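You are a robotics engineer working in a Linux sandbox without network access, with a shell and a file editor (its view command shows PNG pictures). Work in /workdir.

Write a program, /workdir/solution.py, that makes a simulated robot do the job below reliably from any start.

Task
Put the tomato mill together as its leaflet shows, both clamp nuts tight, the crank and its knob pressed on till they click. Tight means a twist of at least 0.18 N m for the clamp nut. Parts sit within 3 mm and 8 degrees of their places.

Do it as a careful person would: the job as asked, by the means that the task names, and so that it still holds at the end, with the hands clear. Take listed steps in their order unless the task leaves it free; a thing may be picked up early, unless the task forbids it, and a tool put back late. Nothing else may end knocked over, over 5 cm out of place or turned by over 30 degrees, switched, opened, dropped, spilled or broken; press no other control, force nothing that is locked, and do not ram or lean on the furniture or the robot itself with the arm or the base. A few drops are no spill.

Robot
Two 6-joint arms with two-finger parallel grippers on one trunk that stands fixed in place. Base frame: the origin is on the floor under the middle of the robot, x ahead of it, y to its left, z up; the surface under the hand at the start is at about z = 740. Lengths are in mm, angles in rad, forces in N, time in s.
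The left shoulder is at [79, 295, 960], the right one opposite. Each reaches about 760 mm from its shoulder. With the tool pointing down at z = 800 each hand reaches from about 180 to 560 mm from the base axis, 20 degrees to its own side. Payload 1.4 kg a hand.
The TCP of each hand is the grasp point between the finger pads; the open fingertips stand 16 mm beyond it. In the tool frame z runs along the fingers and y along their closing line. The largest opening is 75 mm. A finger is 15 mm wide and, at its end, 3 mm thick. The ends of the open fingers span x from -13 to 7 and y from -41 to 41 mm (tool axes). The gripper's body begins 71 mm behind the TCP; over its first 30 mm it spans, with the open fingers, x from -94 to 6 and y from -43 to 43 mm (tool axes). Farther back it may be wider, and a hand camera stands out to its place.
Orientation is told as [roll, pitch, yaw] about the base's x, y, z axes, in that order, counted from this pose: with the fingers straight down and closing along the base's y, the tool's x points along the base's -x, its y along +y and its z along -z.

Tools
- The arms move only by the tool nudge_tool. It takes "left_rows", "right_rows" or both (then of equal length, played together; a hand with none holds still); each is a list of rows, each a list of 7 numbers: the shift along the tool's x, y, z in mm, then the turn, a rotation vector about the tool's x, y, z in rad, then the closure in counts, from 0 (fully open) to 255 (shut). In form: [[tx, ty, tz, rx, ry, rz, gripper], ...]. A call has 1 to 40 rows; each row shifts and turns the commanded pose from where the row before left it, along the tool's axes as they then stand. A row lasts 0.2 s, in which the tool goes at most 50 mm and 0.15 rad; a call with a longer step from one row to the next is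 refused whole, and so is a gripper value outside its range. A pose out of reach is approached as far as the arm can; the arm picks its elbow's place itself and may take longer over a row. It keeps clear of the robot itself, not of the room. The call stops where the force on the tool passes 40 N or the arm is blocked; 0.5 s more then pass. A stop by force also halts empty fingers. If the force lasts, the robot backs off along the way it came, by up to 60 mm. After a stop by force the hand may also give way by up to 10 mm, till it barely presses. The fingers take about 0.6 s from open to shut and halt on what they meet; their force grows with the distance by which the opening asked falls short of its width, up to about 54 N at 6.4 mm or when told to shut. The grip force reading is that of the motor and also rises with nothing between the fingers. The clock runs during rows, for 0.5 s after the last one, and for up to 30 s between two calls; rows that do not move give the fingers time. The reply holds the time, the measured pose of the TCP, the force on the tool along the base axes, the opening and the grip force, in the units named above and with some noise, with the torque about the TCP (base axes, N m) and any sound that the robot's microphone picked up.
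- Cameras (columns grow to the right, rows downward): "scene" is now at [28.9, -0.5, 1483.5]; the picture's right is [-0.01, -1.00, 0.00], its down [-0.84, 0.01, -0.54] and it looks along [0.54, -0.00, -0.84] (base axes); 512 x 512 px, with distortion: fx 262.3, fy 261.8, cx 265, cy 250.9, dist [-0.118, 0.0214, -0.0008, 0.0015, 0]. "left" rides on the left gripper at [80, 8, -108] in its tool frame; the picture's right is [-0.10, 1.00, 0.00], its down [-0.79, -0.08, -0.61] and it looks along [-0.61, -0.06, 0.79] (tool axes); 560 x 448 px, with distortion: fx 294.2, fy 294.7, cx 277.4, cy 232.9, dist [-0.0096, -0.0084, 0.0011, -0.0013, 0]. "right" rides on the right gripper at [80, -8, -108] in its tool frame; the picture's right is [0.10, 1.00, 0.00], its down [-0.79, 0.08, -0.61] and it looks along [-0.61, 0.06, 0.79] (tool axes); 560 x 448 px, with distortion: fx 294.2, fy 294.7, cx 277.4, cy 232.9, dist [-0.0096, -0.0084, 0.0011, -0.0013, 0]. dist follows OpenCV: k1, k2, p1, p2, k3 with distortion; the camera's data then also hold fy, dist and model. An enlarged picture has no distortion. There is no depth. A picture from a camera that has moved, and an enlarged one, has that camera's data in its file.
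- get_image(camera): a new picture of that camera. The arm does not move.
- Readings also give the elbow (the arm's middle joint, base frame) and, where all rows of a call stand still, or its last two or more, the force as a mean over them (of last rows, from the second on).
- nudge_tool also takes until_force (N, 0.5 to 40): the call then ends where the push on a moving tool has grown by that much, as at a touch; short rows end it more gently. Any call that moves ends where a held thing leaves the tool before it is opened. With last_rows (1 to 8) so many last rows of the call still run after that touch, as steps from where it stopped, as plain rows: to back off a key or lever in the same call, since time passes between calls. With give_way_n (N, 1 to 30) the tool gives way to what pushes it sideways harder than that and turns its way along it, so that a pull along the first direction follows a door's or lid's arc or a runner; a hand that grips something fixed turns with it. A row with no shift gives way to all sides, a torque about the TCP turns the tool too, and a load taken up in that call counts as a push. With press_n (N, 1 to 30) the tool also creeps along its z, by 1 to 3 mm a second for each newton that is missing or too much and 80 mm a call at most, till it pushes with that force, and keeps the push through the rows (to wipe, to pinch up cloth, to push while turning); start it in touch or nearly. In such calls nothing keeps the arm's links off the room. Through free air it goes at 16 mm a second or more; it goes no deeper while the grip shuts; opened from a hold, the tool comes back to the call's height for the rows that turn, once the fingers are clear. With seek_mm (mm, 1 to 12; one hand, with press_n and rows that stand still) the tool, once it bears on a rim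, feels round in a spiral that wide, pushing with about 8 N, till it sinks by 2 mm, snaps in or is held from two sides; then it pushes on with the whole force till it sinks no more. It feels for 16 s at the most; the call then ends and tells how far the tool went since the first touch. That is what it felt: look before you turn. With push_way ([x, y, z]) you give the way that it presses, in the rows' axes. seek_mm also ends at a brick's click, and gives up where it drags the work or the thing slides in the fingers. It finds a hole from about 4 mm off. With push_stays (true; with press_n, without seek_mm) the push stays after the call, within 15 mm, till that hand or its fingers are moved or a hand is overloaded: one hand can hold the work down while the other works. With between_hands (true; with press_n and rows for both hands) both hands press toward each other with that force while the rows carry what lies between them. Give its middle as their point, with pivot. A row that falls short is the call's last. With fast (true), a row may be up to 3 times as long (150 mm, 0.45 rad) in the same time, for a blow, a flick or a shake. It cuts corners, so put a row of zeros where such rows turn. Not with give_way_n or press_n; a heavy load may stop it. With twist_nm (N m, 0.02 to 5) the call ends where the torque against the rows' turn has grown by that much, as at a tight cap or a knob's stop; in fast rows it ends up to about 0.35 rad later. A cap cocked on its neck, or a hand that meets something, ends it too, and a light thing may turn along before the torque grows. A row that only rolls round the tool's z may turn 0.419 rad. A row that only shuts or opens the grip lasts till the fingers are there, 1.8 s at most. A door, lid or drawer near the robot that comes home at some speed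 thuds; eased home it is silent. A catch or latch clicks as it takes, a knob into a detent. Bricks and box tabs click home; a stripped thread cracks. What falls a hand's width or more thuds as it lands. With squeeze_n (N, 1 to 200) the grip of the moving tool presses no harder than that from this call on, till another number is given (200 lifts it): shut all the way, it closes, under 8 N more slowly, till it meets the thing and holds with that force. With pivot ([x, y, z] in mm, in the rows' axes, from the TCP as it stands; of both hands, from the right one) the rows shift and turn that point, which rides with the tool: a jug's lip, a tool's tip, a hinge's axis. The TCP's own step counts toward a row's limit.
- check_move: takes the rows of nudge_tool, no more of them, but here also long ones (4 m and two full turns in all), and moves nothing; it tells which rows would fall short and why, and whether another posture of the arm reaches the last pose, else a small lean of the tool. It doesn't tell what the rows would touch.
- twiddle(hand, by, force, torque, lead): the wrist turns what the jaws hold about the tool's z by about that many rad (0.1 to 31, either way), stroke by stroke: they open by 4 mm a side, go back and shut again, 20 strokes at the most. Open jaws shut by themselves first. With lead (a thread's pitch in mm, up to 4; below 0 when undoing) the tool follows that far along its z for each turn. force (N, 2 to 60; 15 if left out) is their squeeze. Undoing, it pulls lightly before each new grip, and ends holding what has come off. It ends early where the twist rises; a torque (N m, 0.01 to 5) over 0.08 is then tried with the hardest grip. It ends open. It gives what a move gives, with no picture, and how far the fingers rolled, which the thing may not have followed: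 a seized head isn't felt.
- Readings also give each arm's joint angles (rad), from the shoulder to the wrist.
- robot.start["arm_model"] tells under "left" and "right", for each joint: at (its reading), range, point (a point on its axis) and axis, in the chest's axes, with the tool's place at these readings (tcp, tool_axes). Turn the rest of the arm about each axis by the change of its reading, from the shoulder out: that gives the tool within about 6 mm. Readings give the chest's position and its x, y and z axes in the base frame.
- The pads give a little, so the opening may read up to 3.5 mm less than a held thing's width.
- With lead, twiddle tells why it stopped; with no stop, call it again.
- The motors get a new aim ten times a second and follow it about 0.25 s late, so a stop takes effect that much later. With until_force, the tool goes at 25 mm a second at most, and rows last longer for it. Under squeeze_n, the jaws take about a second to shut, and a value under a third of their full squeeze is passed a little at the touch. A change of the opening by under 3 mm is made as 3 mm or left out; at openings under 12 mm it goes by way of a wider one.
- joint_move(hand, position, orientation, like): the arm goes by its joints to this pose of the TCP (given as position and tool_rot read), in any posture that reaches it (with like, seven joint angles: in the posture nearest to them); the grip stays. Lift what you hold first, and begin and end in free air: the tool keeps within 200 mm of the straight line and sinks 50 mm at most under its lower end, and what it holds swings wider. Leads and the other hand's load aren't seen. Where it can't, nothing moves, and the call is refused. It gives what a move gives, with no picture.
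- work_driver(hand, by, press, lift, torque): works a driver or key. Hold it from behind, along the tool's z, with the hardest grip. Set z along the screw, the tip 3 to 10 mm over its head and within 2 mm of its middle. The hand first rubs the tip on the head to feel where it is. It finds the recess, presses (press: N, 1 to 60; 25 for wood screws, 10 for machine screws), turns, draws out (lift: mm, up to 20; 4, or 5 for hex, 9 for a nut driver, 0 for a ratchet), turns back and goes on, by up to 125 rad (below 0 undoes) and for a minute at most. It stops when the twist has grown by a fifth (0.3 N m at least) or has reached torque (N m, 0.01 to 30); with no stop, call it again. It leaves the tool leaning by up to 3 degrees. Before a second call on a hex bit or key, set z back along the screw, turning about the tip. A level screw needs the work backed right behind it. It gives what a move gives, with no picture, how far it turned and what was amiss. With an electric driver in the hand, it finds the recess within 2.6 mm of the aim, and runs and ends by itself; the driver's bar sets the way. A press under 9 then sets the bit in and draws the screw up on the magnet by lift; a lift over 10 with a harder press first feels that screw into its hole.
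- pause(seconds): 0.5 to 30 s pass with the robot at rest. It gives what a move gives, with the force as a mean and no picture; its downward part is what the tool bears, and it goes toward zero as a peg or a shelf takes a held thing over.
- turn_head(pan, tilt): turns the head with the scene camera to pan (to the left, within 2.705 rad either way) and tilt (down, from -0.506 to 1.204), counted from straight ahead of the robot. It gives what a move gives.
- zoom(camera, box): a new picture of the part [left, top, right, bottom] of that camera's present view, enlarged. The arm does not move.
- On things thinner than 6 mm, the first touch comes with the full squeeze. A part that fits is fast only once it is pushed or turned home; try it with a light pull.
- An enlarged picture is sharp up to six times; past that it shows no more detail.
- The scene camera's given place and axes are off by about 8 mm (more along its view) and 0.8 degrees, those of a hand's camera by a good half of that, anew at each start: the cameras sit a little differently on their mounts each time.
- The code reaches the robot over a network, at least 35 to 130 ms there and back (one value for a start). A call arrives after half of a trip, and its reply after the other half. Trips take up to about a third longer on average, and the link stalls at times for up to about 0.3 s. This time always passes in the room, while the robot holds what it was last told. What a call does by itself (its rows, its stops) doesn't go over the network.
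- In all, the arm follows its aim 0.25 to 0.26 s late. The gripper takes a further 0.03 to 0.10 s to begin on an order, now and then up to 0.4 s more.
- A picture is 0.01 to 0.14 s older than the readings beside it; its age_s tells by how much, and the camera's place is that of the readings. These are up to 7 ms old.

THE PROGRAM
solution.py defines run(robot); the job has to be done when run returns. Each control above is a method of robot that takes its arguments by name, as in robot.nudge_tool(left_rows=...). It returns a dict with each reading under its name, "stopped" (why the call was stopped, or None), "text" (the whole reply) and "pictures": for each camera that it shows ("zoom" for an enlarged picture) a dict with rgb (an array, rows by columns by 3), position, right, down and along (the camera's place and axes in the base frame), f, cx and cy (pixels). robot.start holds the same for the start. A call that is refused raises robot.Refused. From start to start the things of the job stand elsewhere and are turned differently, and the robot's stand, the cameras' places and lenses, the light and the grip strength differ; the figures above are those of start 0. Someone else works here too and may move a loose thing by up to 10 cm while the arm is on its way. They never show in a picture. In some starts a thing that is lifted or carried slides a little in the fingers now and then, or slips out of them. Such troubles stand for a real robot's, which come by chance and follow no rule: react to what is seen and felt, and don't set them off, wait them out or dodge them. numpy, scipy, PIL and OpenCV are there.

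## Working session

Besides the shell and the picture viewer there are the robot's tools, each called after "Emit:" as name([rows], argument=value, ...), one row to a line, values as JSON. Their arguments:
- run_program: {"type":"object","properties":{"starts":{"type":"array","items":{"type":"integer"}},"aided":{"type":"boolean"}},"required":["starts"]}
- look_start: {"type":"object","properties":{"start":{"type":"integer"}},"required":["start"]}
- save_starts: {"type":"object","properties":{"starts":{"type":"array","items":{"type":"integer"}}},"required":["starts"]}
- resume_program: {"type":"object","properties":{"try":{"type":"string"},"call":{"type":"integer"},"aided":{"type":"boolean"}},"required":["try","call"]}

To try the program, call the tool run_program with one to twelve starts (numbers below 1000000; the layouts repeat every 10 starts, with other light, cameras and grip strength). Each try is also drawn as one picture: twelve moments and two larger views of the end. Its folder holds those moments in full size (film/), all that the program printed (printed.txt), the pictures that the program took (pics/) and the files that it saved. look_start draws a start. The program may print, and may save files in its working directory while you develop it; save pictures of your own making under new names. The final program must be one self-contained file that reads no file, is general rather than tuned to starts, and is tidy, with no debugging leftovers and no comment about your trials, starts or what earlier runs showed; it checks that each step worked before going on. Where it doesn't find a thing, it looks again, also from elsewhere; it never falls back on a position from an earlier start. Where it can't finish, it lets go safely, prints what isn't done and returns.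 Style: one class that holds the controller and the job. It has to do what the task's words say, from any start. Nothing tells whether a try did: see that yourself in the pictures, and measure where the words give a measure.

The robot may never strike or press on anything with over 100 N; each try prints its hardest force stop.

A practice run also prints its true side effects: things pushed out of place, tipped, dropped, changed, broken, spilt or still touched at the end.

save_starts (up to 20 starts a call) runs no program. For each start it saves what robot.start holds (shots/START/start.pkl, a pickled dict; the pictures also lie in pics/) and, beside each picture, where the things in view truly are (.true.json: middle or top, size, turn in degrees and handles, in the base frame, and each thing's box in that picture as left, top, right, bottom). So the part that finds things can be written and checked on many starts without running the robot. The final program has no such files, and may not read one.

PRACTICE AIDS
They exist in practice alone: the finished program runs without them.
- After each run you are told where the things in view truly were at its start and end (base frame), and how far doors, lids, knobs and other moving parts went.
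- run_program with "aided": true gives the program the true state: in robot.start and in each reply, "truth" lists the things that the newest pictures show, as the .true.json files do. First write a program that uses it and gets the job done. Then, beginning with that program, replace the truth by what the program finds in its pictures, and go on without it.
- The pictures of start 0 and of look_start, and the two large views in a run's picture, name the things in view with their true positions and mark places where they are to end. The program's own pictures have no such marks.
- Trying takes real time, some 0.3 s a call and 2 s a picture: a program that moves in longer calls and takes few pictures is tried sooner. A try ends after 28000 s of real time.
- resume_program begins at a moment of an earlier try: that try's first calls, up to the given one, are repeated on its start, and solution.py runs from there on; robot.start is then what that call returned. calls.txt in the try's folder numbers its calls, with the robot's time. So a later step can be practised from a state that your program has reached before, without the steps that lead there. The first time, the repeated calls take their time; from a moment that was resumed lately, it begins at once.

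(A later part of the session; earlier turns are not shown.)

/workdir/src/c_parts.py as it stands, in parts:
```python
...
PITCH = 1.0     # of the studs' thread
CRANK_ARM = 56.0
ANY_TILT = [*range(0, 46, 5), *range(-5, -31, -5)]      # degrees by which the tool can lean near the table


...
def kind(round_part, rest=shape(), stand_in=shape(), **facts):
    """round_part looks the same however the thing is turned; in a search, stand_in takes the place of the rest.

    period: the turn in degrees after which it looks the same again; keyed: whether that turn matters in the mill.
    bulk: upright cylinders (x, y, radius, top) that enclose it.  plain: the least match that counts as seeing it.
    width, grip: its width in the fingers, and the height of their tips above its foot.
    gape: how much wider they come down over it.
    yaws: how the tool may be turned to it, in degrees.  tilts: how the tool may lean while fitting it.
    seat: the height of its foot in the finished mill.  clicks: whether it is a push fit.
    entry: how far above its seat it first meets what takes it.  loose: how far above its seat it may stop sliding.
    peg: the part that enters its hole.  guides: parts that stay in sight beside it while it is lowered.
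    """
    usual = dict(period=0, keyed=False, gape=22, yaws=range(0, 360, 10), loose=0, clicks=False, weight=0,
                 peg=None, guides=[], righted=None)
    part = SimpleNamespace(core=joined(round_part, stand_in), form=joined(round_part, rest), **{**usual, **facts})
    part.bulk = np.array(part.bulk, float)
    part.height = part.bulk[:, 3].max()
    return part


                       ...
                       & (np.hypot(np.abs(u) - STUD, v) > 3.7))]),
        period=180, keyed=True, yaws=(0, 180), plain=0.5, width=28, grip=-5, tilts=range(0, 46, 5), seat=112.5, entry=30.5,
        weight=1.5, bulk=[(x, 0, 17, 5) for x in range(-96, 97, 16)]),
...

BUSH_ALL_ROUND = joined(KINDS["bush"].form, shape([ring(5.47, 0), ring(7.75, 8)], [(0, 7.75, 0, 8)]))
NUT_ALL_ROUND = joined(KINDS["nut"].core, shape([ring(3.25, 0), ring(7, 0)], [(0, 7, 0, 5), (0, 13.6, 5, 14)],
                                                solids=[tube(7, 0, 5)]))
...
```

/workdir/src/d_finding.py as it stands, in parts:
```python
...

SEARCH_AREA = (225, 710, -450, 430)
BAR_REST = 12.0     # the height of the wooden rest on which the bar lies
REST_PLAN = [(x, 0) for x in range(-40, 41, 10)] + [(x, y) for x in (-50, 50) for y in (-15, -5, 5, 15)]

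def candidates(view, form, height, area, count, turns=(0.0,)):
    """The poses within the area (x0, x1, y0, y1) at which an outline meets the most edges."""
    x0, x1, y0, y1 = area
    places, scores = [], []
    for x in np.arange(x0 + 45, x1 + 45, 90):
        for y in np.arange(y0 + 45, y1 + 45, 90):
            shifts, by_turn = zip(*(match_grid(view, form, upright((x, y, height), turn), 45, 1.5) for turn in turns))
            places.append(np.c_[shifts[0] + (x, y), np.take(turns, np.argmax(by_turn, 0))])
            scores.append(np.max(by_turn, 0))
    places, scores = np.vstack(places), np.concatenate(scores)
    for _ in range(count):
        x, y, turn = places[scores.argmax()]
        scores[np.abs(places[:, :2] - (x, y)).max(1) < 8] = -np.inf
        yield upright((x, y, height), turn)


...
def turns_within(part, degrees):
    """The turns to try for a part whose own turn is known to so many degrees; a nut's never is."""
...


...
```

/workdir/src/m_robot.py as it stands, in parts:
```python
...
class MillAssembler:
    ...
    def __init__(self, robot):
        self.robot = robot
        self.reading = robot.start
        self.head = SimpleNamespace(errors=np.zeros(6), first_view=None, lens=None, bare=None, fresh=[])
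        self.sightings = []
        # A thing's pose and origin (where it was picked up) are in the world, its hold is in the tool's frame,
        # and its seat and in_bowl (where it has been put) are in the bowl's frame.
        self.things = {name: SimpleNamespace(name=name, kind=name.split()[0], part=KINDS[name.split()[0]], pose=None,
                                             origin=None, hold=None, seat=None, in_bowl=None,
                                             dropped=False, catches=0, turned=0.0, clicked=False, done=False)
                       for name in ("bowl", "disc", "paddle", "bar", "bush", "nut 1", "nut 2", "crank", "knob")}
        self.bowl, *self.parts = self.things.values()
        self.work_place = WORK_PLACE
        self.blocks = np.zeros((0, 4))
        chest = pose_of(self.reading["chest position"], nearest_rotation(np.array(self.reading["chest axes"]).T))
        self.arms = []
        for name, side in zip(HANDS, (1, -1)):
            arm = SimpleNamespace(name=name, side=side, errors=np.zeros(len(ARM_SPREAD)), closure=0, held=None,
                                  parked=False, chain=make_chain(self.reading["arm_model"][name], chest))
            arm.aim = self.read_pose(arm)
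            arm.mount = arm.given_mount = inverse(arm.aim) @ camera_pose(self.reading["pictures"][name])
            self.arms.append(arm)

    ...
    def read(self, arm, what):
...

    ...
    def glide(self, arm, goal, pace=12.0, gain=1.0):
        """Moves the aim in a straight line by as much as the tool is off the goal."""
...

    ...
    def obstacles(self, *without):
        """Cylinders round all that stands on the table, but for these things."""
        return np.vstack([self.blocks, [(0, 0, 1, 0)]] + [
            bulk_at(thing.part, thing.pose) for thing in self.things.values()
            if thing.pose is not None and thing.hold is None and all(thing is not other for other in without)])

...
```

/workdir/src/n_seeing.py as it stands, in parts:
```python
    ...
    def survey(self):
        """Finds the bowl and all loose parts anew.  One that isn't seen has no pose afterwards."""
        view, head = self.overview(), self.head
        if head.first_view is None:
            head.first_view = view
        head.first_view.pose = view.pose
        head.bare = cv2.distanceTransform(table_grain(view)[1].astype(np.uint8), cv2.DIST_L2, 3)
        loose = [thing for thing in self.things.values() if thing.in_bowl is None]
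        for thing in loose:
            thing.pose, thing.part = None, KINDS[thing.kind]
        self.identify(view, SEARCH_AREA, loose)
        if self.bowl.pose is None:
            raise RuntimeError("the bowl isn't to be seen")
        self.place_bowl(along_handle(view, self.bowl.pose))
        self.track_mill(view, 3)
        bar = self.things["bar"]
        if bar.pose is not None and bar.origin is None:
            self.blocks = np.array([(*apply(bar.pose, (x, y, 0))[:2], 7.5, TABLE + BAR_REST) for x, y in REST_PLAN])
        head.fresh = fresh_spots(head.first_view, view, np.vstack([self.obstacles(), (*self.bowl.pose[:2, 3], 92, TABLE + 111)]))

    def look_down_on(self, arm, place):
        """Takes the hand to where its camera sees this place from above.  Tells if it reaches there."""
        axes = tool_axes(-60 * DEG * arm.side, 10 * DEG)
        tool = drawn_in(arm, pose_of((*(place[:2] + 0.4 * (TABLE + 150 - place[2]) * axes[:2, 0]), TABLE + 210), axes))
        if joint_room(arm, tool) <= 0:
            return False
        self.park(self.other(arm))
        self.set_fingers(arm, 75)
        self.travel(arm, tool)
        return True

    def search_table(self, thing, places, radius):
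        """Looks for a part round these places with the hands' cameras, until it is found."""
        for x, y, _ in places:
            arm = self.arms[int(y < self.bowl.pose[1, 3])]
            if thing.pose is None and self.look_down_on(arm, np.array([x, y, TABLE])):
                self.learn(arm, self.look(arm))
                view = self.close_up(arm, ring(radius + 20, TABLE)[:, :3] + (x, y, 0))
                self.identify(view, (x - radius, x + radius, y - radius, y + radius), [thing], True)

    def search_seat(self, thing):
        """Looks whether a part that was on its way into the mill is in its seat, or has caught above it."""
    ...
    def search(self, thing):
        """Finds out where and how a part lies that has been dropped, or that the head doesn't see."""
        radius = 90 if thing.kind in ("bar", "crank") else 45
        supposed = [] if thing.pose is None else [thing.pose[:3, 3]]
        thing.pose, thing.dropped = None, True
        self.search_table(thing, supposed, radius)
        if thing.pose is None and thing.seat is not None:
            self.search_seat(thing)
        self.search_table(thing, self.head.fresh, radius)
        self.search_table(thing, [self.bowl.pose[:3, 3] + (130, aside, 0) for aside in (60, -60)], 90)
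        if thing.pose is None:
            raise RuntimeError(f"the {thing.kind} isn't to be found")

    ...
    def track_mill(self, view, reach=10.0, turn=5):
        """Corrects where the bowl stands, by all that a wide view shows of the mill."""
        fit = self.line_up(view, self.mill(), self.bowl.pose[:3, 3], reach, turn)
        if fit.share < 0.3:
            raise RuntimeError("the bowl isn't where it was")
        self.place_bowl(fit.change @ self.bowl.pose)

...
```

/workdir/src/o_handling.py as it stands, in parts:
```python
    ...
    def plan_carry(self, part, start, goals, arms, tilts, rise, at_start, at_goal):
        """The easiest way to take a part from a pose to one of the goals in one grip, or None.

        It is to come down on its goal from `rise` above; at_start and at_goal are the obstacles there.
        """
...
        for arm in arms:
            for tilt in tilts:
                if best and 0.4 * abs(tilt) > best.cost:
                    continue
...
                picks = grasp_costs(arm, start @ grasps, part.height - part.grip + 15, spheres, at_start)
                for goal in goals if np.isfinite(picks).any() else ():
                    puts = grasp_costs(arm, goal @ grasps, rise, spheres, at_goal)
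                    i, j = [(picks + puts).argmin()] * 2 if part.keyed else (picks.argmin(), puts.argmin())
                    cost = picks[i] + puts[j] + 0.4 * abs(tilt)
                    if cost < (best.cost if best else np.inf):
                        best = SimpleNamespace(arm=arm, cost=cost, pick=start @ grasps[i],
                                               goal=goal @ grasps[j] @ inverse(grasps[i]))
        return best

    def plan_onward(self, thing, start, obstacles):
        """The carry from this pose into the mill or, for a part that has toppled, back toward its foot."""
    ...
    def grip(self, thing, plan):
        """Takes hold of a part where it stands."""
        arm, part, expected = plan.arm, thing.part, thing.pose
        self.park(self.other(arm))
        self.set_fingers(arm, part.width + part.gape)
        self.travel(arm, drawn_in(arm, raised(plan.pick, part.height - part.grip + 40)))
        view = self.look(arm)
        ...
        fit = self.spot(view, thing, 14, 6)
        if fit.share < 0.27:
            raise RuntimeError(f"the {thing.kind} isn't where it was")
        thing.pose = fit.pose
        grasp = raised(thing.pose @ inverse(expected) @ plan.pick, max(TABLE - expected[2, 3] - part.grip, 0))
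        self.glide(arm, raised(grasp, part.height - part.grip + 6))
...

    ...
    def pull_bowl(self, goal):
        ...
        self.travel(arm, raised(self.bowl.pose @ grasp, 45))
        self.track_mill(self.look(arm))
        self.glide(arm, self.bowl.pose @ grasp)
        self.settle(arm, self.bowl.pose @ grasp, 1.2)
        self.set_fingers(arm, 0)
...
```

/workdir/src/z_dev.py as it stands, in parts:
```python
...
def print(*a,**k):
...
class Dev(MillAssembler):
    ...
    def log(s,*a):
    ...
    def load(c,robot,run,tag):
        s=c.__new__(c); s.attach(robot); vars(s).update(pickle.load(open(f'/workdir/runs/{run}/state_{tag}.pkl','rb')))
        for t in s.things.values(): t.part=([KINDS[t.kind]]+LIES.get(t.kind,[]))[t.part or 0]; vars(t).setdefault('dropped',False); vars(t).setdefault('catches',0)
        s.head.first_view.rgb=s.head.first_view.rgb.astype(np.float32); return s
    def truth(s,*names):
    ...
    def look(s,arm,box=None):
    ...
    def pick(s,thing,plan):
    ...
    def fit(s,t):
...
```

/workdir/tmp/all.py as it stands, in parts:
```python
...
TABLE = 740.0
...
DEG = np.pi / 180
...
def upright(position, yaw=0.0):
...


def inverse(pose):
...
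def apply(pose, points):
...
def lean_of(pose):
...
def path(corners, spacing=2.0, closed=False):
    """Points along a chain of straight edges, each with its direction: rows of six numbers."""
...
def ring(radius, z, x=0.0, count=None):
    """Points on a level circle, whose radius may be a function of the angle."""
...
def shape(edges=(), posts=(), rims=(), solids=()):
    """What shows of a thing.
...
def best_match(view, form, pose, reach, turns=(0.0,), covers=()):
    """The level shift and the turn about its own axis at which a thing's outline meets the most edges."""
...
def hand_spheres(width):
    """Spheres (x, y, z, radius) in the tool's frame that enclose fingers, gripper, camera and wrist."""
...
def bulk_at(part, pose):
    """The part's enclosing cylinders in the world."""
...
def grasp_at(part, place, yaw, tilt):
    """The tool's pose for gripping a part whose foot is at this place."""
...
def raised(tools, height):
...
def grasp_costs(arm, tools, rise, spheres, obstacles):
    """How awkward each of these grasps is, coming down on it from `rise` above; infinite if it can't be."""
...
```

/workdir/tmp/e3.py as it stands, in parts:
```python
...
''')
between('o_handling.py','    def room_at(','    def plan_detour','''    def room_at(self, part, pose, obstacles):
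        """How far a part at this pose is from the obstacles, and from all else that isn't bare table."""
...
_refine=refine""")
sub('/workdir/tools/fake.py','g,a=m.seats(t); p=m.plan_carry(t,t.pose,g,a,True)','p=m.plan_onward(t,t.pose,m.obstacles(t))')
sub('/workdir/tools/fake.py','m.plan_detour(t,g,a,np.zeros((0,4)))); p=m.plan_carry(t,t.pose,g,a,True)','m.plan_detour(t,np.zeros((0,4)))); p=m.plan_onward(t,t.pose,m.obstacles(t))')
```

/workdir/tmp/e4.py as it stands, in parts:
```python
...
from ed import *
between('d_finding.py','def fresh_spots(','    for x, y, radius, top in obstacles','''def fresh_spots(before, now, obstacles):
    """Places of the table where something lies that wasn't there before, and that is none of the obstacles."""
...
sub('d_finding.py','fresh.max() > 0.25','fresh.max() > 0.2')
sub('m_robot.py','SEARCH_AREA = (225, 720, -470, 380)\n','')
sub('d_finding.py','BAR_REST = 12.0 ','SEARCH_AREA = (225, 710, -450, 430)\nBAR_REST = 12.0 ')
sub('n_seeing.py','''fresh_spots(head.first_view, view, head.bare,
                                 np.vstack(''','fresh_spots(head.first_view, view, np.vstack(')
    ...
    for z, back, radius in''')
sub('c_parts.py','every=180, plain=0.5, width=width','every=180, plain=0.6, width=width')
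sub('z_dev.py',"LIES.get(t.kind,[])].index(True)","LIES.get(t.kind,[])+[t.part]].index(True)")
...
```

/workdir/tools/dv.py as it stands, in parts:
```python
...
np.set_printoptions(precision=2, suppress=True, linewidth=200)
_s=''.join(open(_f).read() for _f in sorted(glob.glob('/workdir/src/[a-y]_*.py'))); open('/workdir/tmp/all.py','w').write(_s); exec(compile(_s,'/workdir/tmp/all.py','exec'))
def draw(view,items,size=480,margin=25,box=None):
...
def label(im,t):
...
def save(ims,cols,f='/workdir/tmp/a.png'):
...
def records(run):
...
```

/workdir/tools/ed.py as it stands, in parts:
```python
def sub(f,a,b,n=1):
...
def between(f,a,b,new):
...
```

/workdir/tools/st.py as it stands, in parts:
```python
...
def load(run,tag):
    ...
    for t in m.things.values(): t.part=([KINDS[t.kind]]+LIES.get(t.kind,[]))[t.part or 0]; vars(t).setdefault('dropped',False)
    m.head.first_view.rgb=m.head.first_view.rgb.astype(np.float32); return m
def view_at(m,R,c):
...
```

```bash
cd /workdir; (tools/h 032; tools/h 027) | grep "^\(73\|81\|89\|40\|42\|49\)" | cut -c1-300; for s in 80 81 82 84 86 88 89; do echo $s $(grep TRUTH runs/032_start$s/log.txt | tail -1 | tr ';' '\n' | grep " bar") $(grep "FOUND bar" runs/032_start$s/log.txt | tail -1 | cut -d']' -f2-); done; cat > tmp/w5.py <<'E'
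import sys,re; sys.path.insert(0,'tools')
from st import *
ims=[]
for s in (80,81,82,84,86,88,89):
    run=f'032_start{s}'; R=records(run); m=load(run,'end'); c=[int(l.split()[0]) for l in open(f'runs/{run}/log.txt') if 'FOUND bar' in l][-1]
    a,v=view_at(m,R,c); t=m.things['bar']; ims.append(label(draw(v,[(t.part.form,t.pose),(shape([ring(b[2],b[3],count=8)+(*b[:2],0,0,0,0) for b in m.blocks]),np.eye(4))],340),str(s)))
save(ims,4)
E
python3 tmp/w5.py
```

```text
73 di.77(0,-1|0,0) bu.83(0,0|0,0) nu.79(0,-1|0,-1) di.73(0,0|0,0) pa.64(1,0|0,0) ba.68(0,1|0,0) bu.76(0,0|0,0) ch.60(-2,1|-1,-1) ch.57(0,1|0,-1) cr.63(-3,0|0,9)
81 di.87(0,-1|0,0) kn.79(-1,1|0,0) bu.73(1,-1|0,0) di.84(0,-1|0,0) pa.67(0,-1|0,0)
89 di.87(0,-2|0,0) di.87(0,-1|0,0) pa.74(0,-2|0,1)
40 nu.84(0,0|0,2) bu.74(-1,0|0,0) di.78(1,-1|0,0) pa.63(-1,-1|-2,0) ba.66(-1,1|-1,0) bu.73(2,-1|0,0) nu.76(-1,0|1,-2) nu.69(0,-1|0,0)
42 nu.79(0,0|0,0) bu.83(2,-1|0,0) di.81(0,-1|0,0) pa.67(0,-2|0,0) ba.63(0,1|0,0) bu.76(-1,0|0,0) nu.70(0,0|1,-1) nu.75(0,-1|0,-1) cr.80(0,-1|0,0) cr.33(0,0|0,0) cr.33(0,0|0,0)
49 di.83(0,-1|0,0) di.89(1,0|0,0) pa.74(0,-1|-1,0) ba.68(-1,3|-1,0) bu.75(-2,-1|0,0) nu.76(0,-1|0,1) nu.73(0,-1|0,-1) nu.72(2,-4|0,0) nu.60(0,0|0,0) cr.22(0,0|0,0) cr.23(0,0|0,0)
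80 bar [495 -290] y2 t180 z[740 745] [505.8 -284.3 740.0] y2.6 l0.0 lie 0 [(0.88, 0), (0.64, 6), (0.57, 12)]
81 bar [532 -374] y3 t0 z[740 745] [527.5 -379.5 740.0] y2.5 l0.0 lie 0 [(0.91, 0), (0.7, 6), (0.59, 12)]
82 bar [533 -351] y-1 t0 z[740 745] [535.0 -351.1 740.0] y-0.7 l0.0 lie 0 [(0.87, 0), (0.65, 6), (0.55, 12)]
84 [628.2 -265.9 740.0] y14.5 l0.0 lie 0 [(0.91, 0), (0.7, 6), (0.58, 12)]
86 bar [539 -388] y-2 t0 z[740 745] [536.8 -393.2 740.0] y178.3 l0.0 lie 0 [(0.91, 0), (0.67, 6), (0.6, 12)]
88 bar [504 -358] y-8 t0 z[740 745] [499.9 -360.7 740.0] y172.0 l0.0 lie 0 [(1.01, 0), (0.76, 6), (0.6, 12)]
89 bar [465 -340] y-5 t0 z[752 757] [458.8 -341.7 752.0] y174.9 l0.0 lie 0 [(1.03, 12), (0.8, 6)]
```

View /workdir/tmp/a.png

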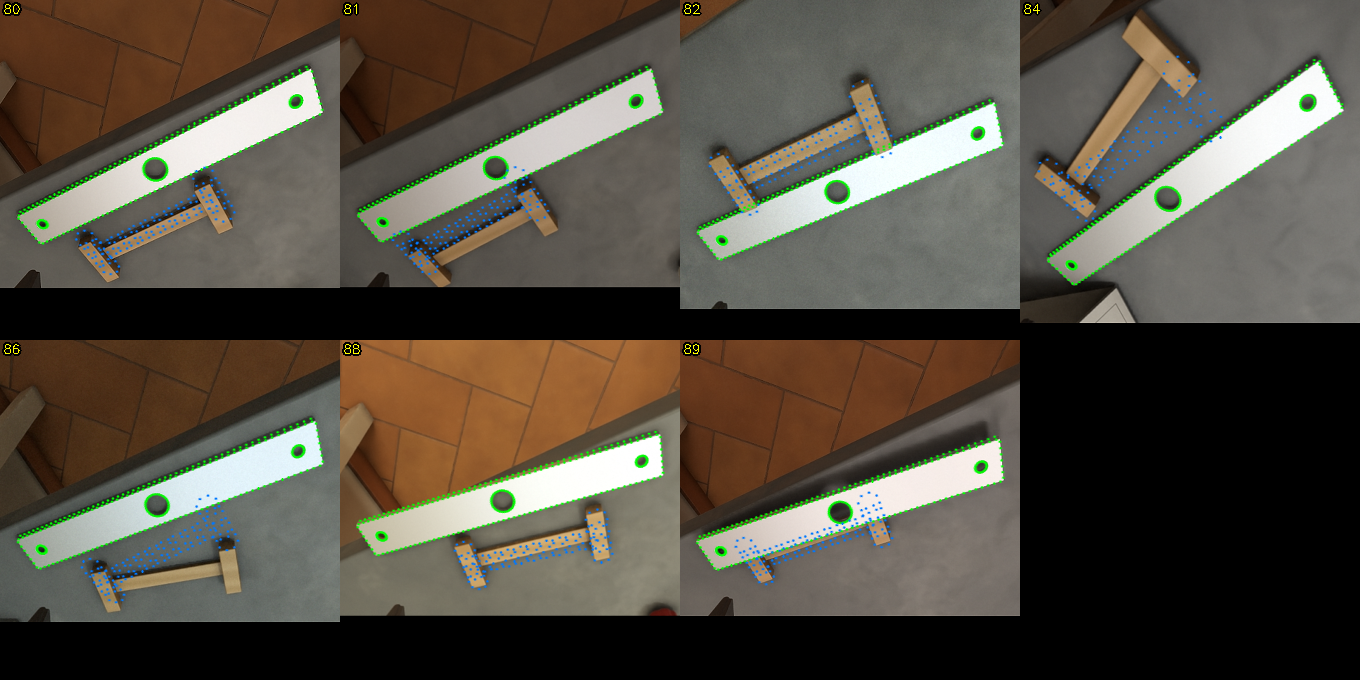

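```bash
cd /workdir && grep "FOUND crank\|TRUTH" runs/032_start73/log.txt | sed 's/bowl.*crank/crank/; s/; knob.*//' | tail -12 | cut -c1-150; grep TRUTH runs/032_start89/log.txt | grep knob | sed 's/bowl.*paddle/paddle/; s/bush.*knob/knob/' | cut -c1-160 | head -5; tools/l 032_start81 207 210 | cut -c1-130; python3 tools/fits.py 032_start81 210 s=450 c=1 >/dev/null; cp tmp/a.png tmp/b.png; python3 tools/fits.py 032_start73 414-422 s=450 c=3 > /dev/null; python3 - <<'E'
import cv2,numpy as np
a,b=cv2.imread('tmp/a.png'),cv2.imread('tmp/b.png'); print(a.shape,b.shape); cv2.imwrite('tmp/a.png',np.hstack([b]+[a[i:i+450] for i in range(0,len(a),450)])[:,:2250])
E
```

```text
389 t635 r1282 FOUND crank [467 647 148 328] [558.2 238.3 740.0] y-103.1 l0.0 lie 0 [(0.68, 0), (0.45, 171)]
400 t663 r1309 TRUTH crank [592 227] y-105 t90 z[738 760]
414 t688 r1358 FOUND crank [570 750 -72 108] None lie 0 []
418 t703 r1383 FOUND crank [522 702 151 331] [585.1 195.0 740.0] y165.7 l0.0 lie 90 [(0.54, 90)]
422 t719 r1397 TRUTH crank [578 151] y-112 t90 z[738 760]
436 t745 r1445 FOUND crank [570 750 -71 109] None lie 0 []
440 t759 r1470 FOUND crank [509 689 72 252] [566.3 121.1 740.0] y158.6 l0.0 lie 90 [(0.53, 90)]
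463 t801 r1522 FOUND crank [290 470 230 410] [378.9 320.6 740.0] y-162.5 l0.0 lie 90 [(0.53, 90)]
486 t844 r1573 FOUND crank [283 463 228 408] [378.7 377.1 740.0] y-74.6 l0.0 lie 0 [(0.62, 0), (0.55, 171)]
526 t899 r1651 TRUTH crank [374 15] y-179 t0 z[869 896];
527 t899 r1652 TRUTH crank [374 15] y-179 t0 z[869 896]
532 t908 r1660 TRUTH crank [374 15] y-179 t0 z[869 896]
96 t198 r453 TRUTH paddle [526 -206] y-8 t0 z[740 837]; bar [496 -324] y-3 t0 z[752 757]; knob [623 -160] y-121 t0 z[740 780];
156 t277 r604 TRUTH paddle [577 -174] y28 t0 z[740 837]; bar [496 -324] y-3 t0 z[752 757]; knob [627 -163] y-122 t0 z[740 780];
217 t359 r732 TRUTH paddle [406 5] y2 t0 z[786 883]; bar [483 -331] y-3 t0 z[752 757]; knob [692 -207] y-117 t83 z[736 769];
240 t404 r829 TRUTH paddle [406 5] y2 t0 z[786 883]; bar [479 -329] y-4 t0 z[752 757]; knob [692 -207] y-117 t83 z[736 769];
266 t453 r933 TRUTH paddle [406 5] y2 t0 z[786 883]; bar [465 -340] y-5 t0 z[752 757]; knob [692 -207] y-117 t83 z[736 769];
207 t384 grip r [400.8 2.3 809.2] y42.0 l14.7 lag [0.9 -0.4 -0.9] F [0.3 -0.2 0.2] Fm [0.2 0.4 -0.5] w 25.5 
208 t385 mv3 r [401.0 1.5 832.9] y41.9 l14.2 lag [1.5 0.0 3.5] F [-1.1 -0.7 -1.0] Fm [] w 25.5 
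209 t386 mv2 r [399.8 1.7 844.0] y42.0 l13.8 lag [1.2 -0.2 3.9] F [1.8 1.6 -1.8] Fm [] w 25.5 
210 t386 fit track_mill [400.8 2.9 740.7] y-0.5 l0.0 share 0.29 n362
210 t386 TROUBLE Trouble: the bowl isn't where it was.
(900, 1350, 3) (450, 450, 3)
```

View /workdir/tmp/a.png

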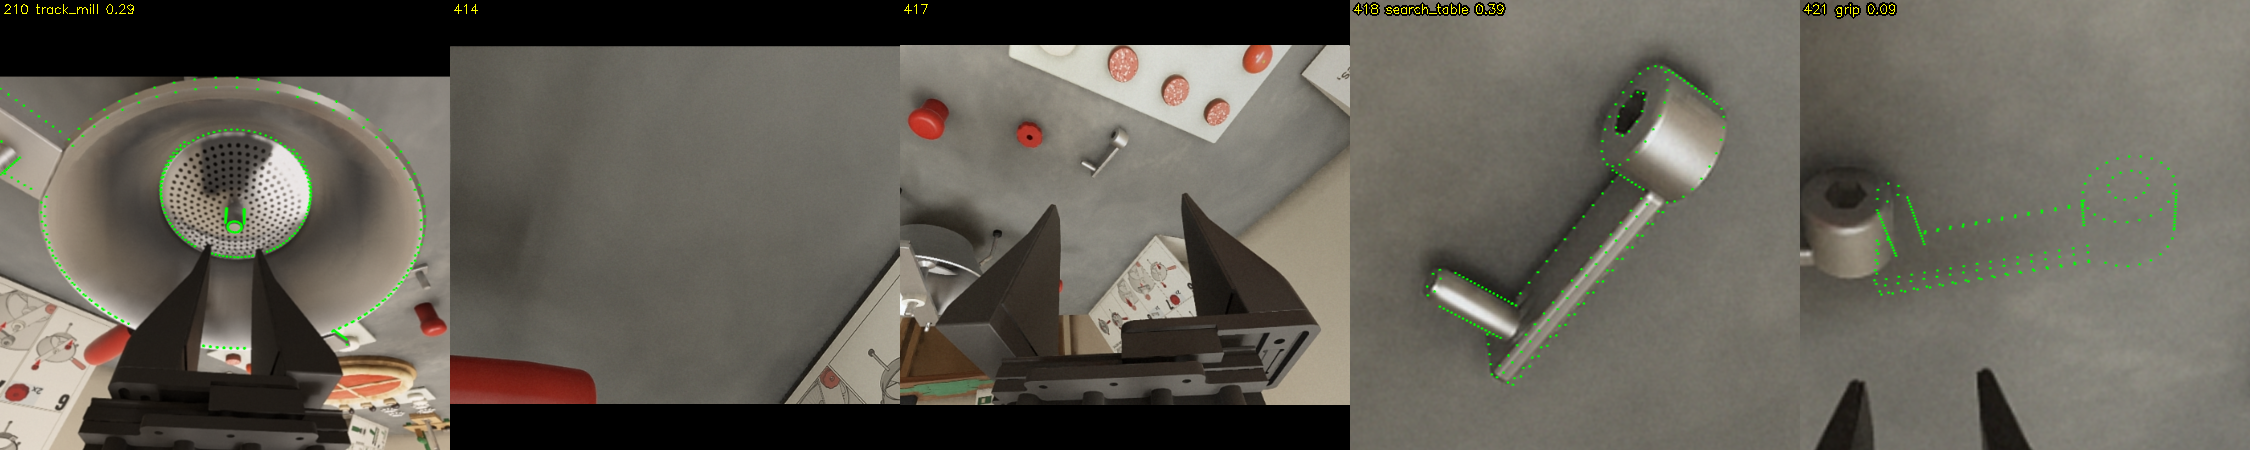

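```bash
cd /workdir && python3 - <<'E'
import sys,re,glob; sys.path.insert(0,'/workdir/tools')
from ed import *
between('d_finding.py','BAR_REST = 12.0','\n\ndef candidates','')
sub('d_finding.py','(225, 710','(205, 720')
sub('c_parts.py','''CRANK_ARM = 56.0
''','''CRANK_ARM = 56.0
BAR_REST = 12.0     # the height of the wooden rest on which the bar lies
''')
sub('c_parts.py','''
BUSH_ALL_ROUND =''','''
REST_EDGE = path([(side * x, side * y, BAR_REST) for side in (1, -1)
                  for x, y in ((44, -5), (44, -20), (56, -20), (56, 20), (44, 20), (44, 5))], 3, True)
REST = kind(shape([REST_EDGE]), period=180, plain=0.45,
            bulk=[(x, y, 1, BAR_REST) for x in range(-50, 51, 5) for y in range(-15, 16, 5) if y == 0 or abs(x) == 50])

BUSH_ALL_ROUND =''')
sub('c_parts.py','yaws=range(0, 360, 10), loose=0,','yaws=range(0, 360, 10), offsets=(0,), loose=0,')
sub('c_parts.py','keyed=True, yaws=(0, 180), plain=0.5, width=28,','keyed=True, yaws=(0, 180), offsets=(0, -15, 15, -30, 30), plain=0.5, width=28, gape=13,')
sub('c_parts.py','''    gape: how much wider they come down over it.
''','''    gape: how much wider they come down over it.  offsets: where along its x it may be gripped.
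''')
sub('o_handling.py','''                grasps = np.array([grasp_at(part, np.zeros(3), yaw * DEG, tilt * DEG) for yaw in part.yaws])
                picks = grasp_costs(arm, start @ grasps, part.height - part.grip + 15, spheres, at_start)
''','''                grasps = np.array([grasp_at(part, np.array([offset, 0, shallow]), yaw * DEG, tilt * DEG)
                                   for offset in part.offsets for yaw in part.yaws])
                picks = grasp_costs(arm, start @ grasps, part.height - part.grip + 15, spheres, at_start)
                picks += np.abs(part.offsets).repeat(len(part.yaws))
''')
sub('o_handling.py','''        best, spheres = None, hand_spheres(part.width + part.gape)
''','''        best, spheres = None, hand_spheres(part.width + part.gape)
        shallow = max(TABLE - start[2, 3] - part.grip, 0)       # the fingertips go no lower than the table
''')
sub('o_handling.py','''raised(thing.pose @ inverse(expected) @ plan.pick, max(TABLE - expected[2, 3] - part.grip, 0))''','''thing.pose @ inverse(expected) @ plan.pick''')
sub('o_handling.py','''        if fit.share < 0.27:
''','''        if fit.share < 0.27:
            thing.dropped = True
''')
sub('o_handling.py','''        self.track_mill(self.look(arm))
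        self.glide(arm, self.bowl.pose @ grasp)
''','''        for height in (14, 0):
            self.track_mill(self.look(arm))
            self.glide(arm, raised(self.bowl.pose @ grasp, height))
''')
between('n_seeing.py','''        bar = self.things["bar"]
        if bar.pose is not None and bar.origin''','        head.fresh =','''        self.track_rest(view)
''')
sub('n_seeing.py','''    def look_down_on(''','''    def track_rest(self, view):
        """The wooden rest lies under the bar at first.  Once it shows, its own outline tells where it is."""
        bar = self.things["bar"]
        if bar.pose is not None and bar.origin is None:
            self.rest = raised(bar.pose, TABLE - bar.pose[2, 3])
        if self.rest is not None:
            pose, score = best_match(view, REST.form, self.rest, 45, turns_within(REST, 30))
            if score > REST.plain:
                self.rest = pose

    def look_down_on(''')
sub('n_seeing.py','''[thing], True)
''','''[thing], True)
                self.track_rest(view)
''')
sub('n_seeing.py','''        if fit.share < 0.3:
            raise RuntimeError("the bowl isn't''','''        if fit.share < 0.22:
            raise RuntimeError("the bowl isn't''')
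sub('m_robot.py','self.blocks = np.zeros((0, 4))','self.rest = None')
sub('m_robot.py','''np.vstack([self.blocks, [(0, 0, 1, 0)]] + [''','''np.vstack([[(0, 0, 1, 0)] if self.rest is None else bulk_at(REST, self.rest)] + [''')
for f in glob.glob('/workdir/src/[a-y]_*.py'):
    s=open(f).read(); open(f,'w').write(s.replace('thing.dropped','thing.doubtful').replace('dropped=False','doubtful=False'))
for f in ('/workdir/src/z_dev.py','/workdir/tools/st.py'):
    sub(f,"vars(t).setdefault('dropped',False)","vars(t).setdefault('doubtful',vars(t).get('dropped',False))")
FIX="vars(%s).setdefault('rest',None if len(vars(%s).get('blocks',[]))<9 else upright((*%s.blocks[4,:2],TABLE),np.arctan2(*(%s.blocks[8]-%s.blocks[0])[1::-1]))); "
sub('/workdir/src/z_dev.py',"s.head.first_view.rgb=s.head",FIX%(('s',)*5)+"s.head.first_view.rgb=s.head")
sub('/workdir/tools/st.py',"m.head.first_view.rgb=m.head",FIX%(('m',)*5)+"m.head.first_view.rgb=m.head")
s=open('/workdir/tools/fake.py').read(); open('/workdir/tools/fake.py','w').write(re.sub(r'm.blocks=.*','m.rest=raised(m.things["bar"].pose,-12)',s))
E
cat > tmp/w5.py <<'E'
import sys,re; sys.path.insert(0,'tools')
from st import *
ims=[]
for s in (80,81,82,84,86,88,89):
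    run=f'032_start{s}'; R=records(run); m=load(run,'end'); c=[int(l.split()[0]) for l in open(f'runs/{run}/log.txt') if 'FOUND bar' in l][-1]
    a,v=view_at(m,R,c); t=m.things['bar']; sc=best_match(v, REST.form, m.rest, 45, turns_within(REST, 30))[1]; m.track_rest(v)
    p=m.plan_onward(t,t.pose,m.obstacles(t)); print(s,'%.2f'%sc,p and (round(p.cost),apply(inverse(t.pose),p.pick[:3,3]).round(),round(180-lean_of(p.pick)/DEG)))
    ims.append(label(draw(v,[(t.part.form,t.pose),(REST.form,m.rest)],300),str(s)))
save(ims,4)
E
python3 tmp/w5.py
```

```text
80 0.67 (20, array([-2., -0., 17.]), 20)
81 0.62 (36, array([14., -0., 17.]), 15)
82 0.71 (22, array([-1.,  0., 17.]), 15)
84 0.79 (15, array([-4.,  0., 17.]), 30)
86 0.69 (9, array([ 1.,  0., 17.]), 15)
88 0.76 (22, array([ 1., -0., 17.]), 15)
89 0.42 None
```

View /workdir/tmp/a.png

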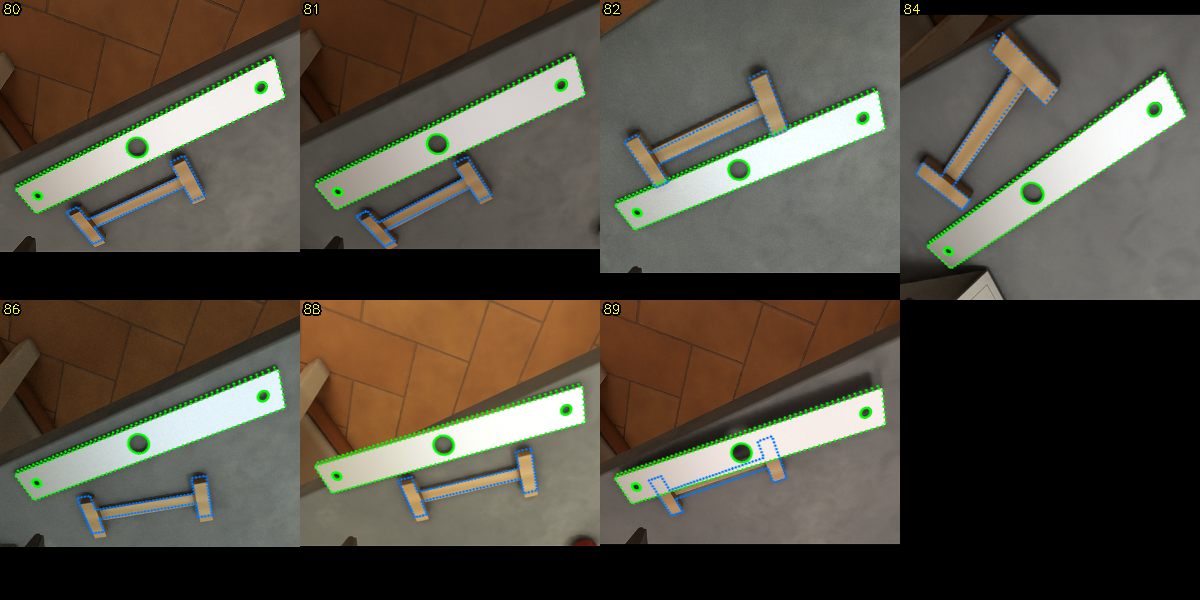

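```bash
cd /workdir && wc -l src/*.py && cat build.sh && cat tmp/w5.py && ls exp tools
```

```text
   250 src/a_geometry.py
   200 src/b_edges.py
   164 src/c_parts.py
    89 src/d_finding.py
   124 src/e_calibration.py
   105 src/f_planning.py
   174 src/m_robot.py
   220 src/n_seeing.py
   220 src/o_handling.py
   199 src/p_fitting.py
   151 src/q_job.py
   105 src/z_dev.py
  2001 total
#!/bin/sh
# ./build.sh            -> final solution.py ; ./build.sh exp/x.py -> dev build
cd /workdir
if [ -z "$1" ]; then cat src/[a-y]_*.py > solution.py; else cat src/[a-y]_*.py src/z_dev.py "$@" > solution.py; fi
python3 -m py_compile solution.py && wc -l solution.py
import sys,re; sys.path.insert(0,'tools')
from st import *
ims=[]
for s in (80,81,82,84,86,88,89):
    run=f'032_start{s}'; R=records(run); m=load(run,'end'); c=[int(l.split()[0]) for l in open(f'runs/{run}/log.txt') if 'FOUND bar' in l][-1]
    a,v=view_at(m,R,c); t=m.things['bar']; sc=best_match(v, REST.form, m.rest, 45, turns_within(REST, 30))[1]; m.track_rest(v)
    p=m.plan_onward(t,t.pose,m.obstacles(t)); print(s,'%.2f'%sc,p and (round(p.cost),apply(inverse(t.pose),p.pick[:3,3]).round(),round(180-lean_of(p.pick)/DEG)))
    ims.append(label(draw(v,[(t.part.form,t.pose),(REST.form,m.rest)],300),str(s)))
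save(ims,4)
exp:
base.py
cont.py
d1.py
d2.py
d3.py
drop.py
e1.py
e2.py
e3.py
e4.py
e5.py
full.py
quick.py
r.py
slip.py
topple.py
views.py

tools:
cv.py
dv.py
ed.py
fake.py
fits.py
grid.py
h
kin.py
l
mont.py
mv.py
reg.py
s
shares
slips
st.py
stiff.py
t
tfind.py
widths
```

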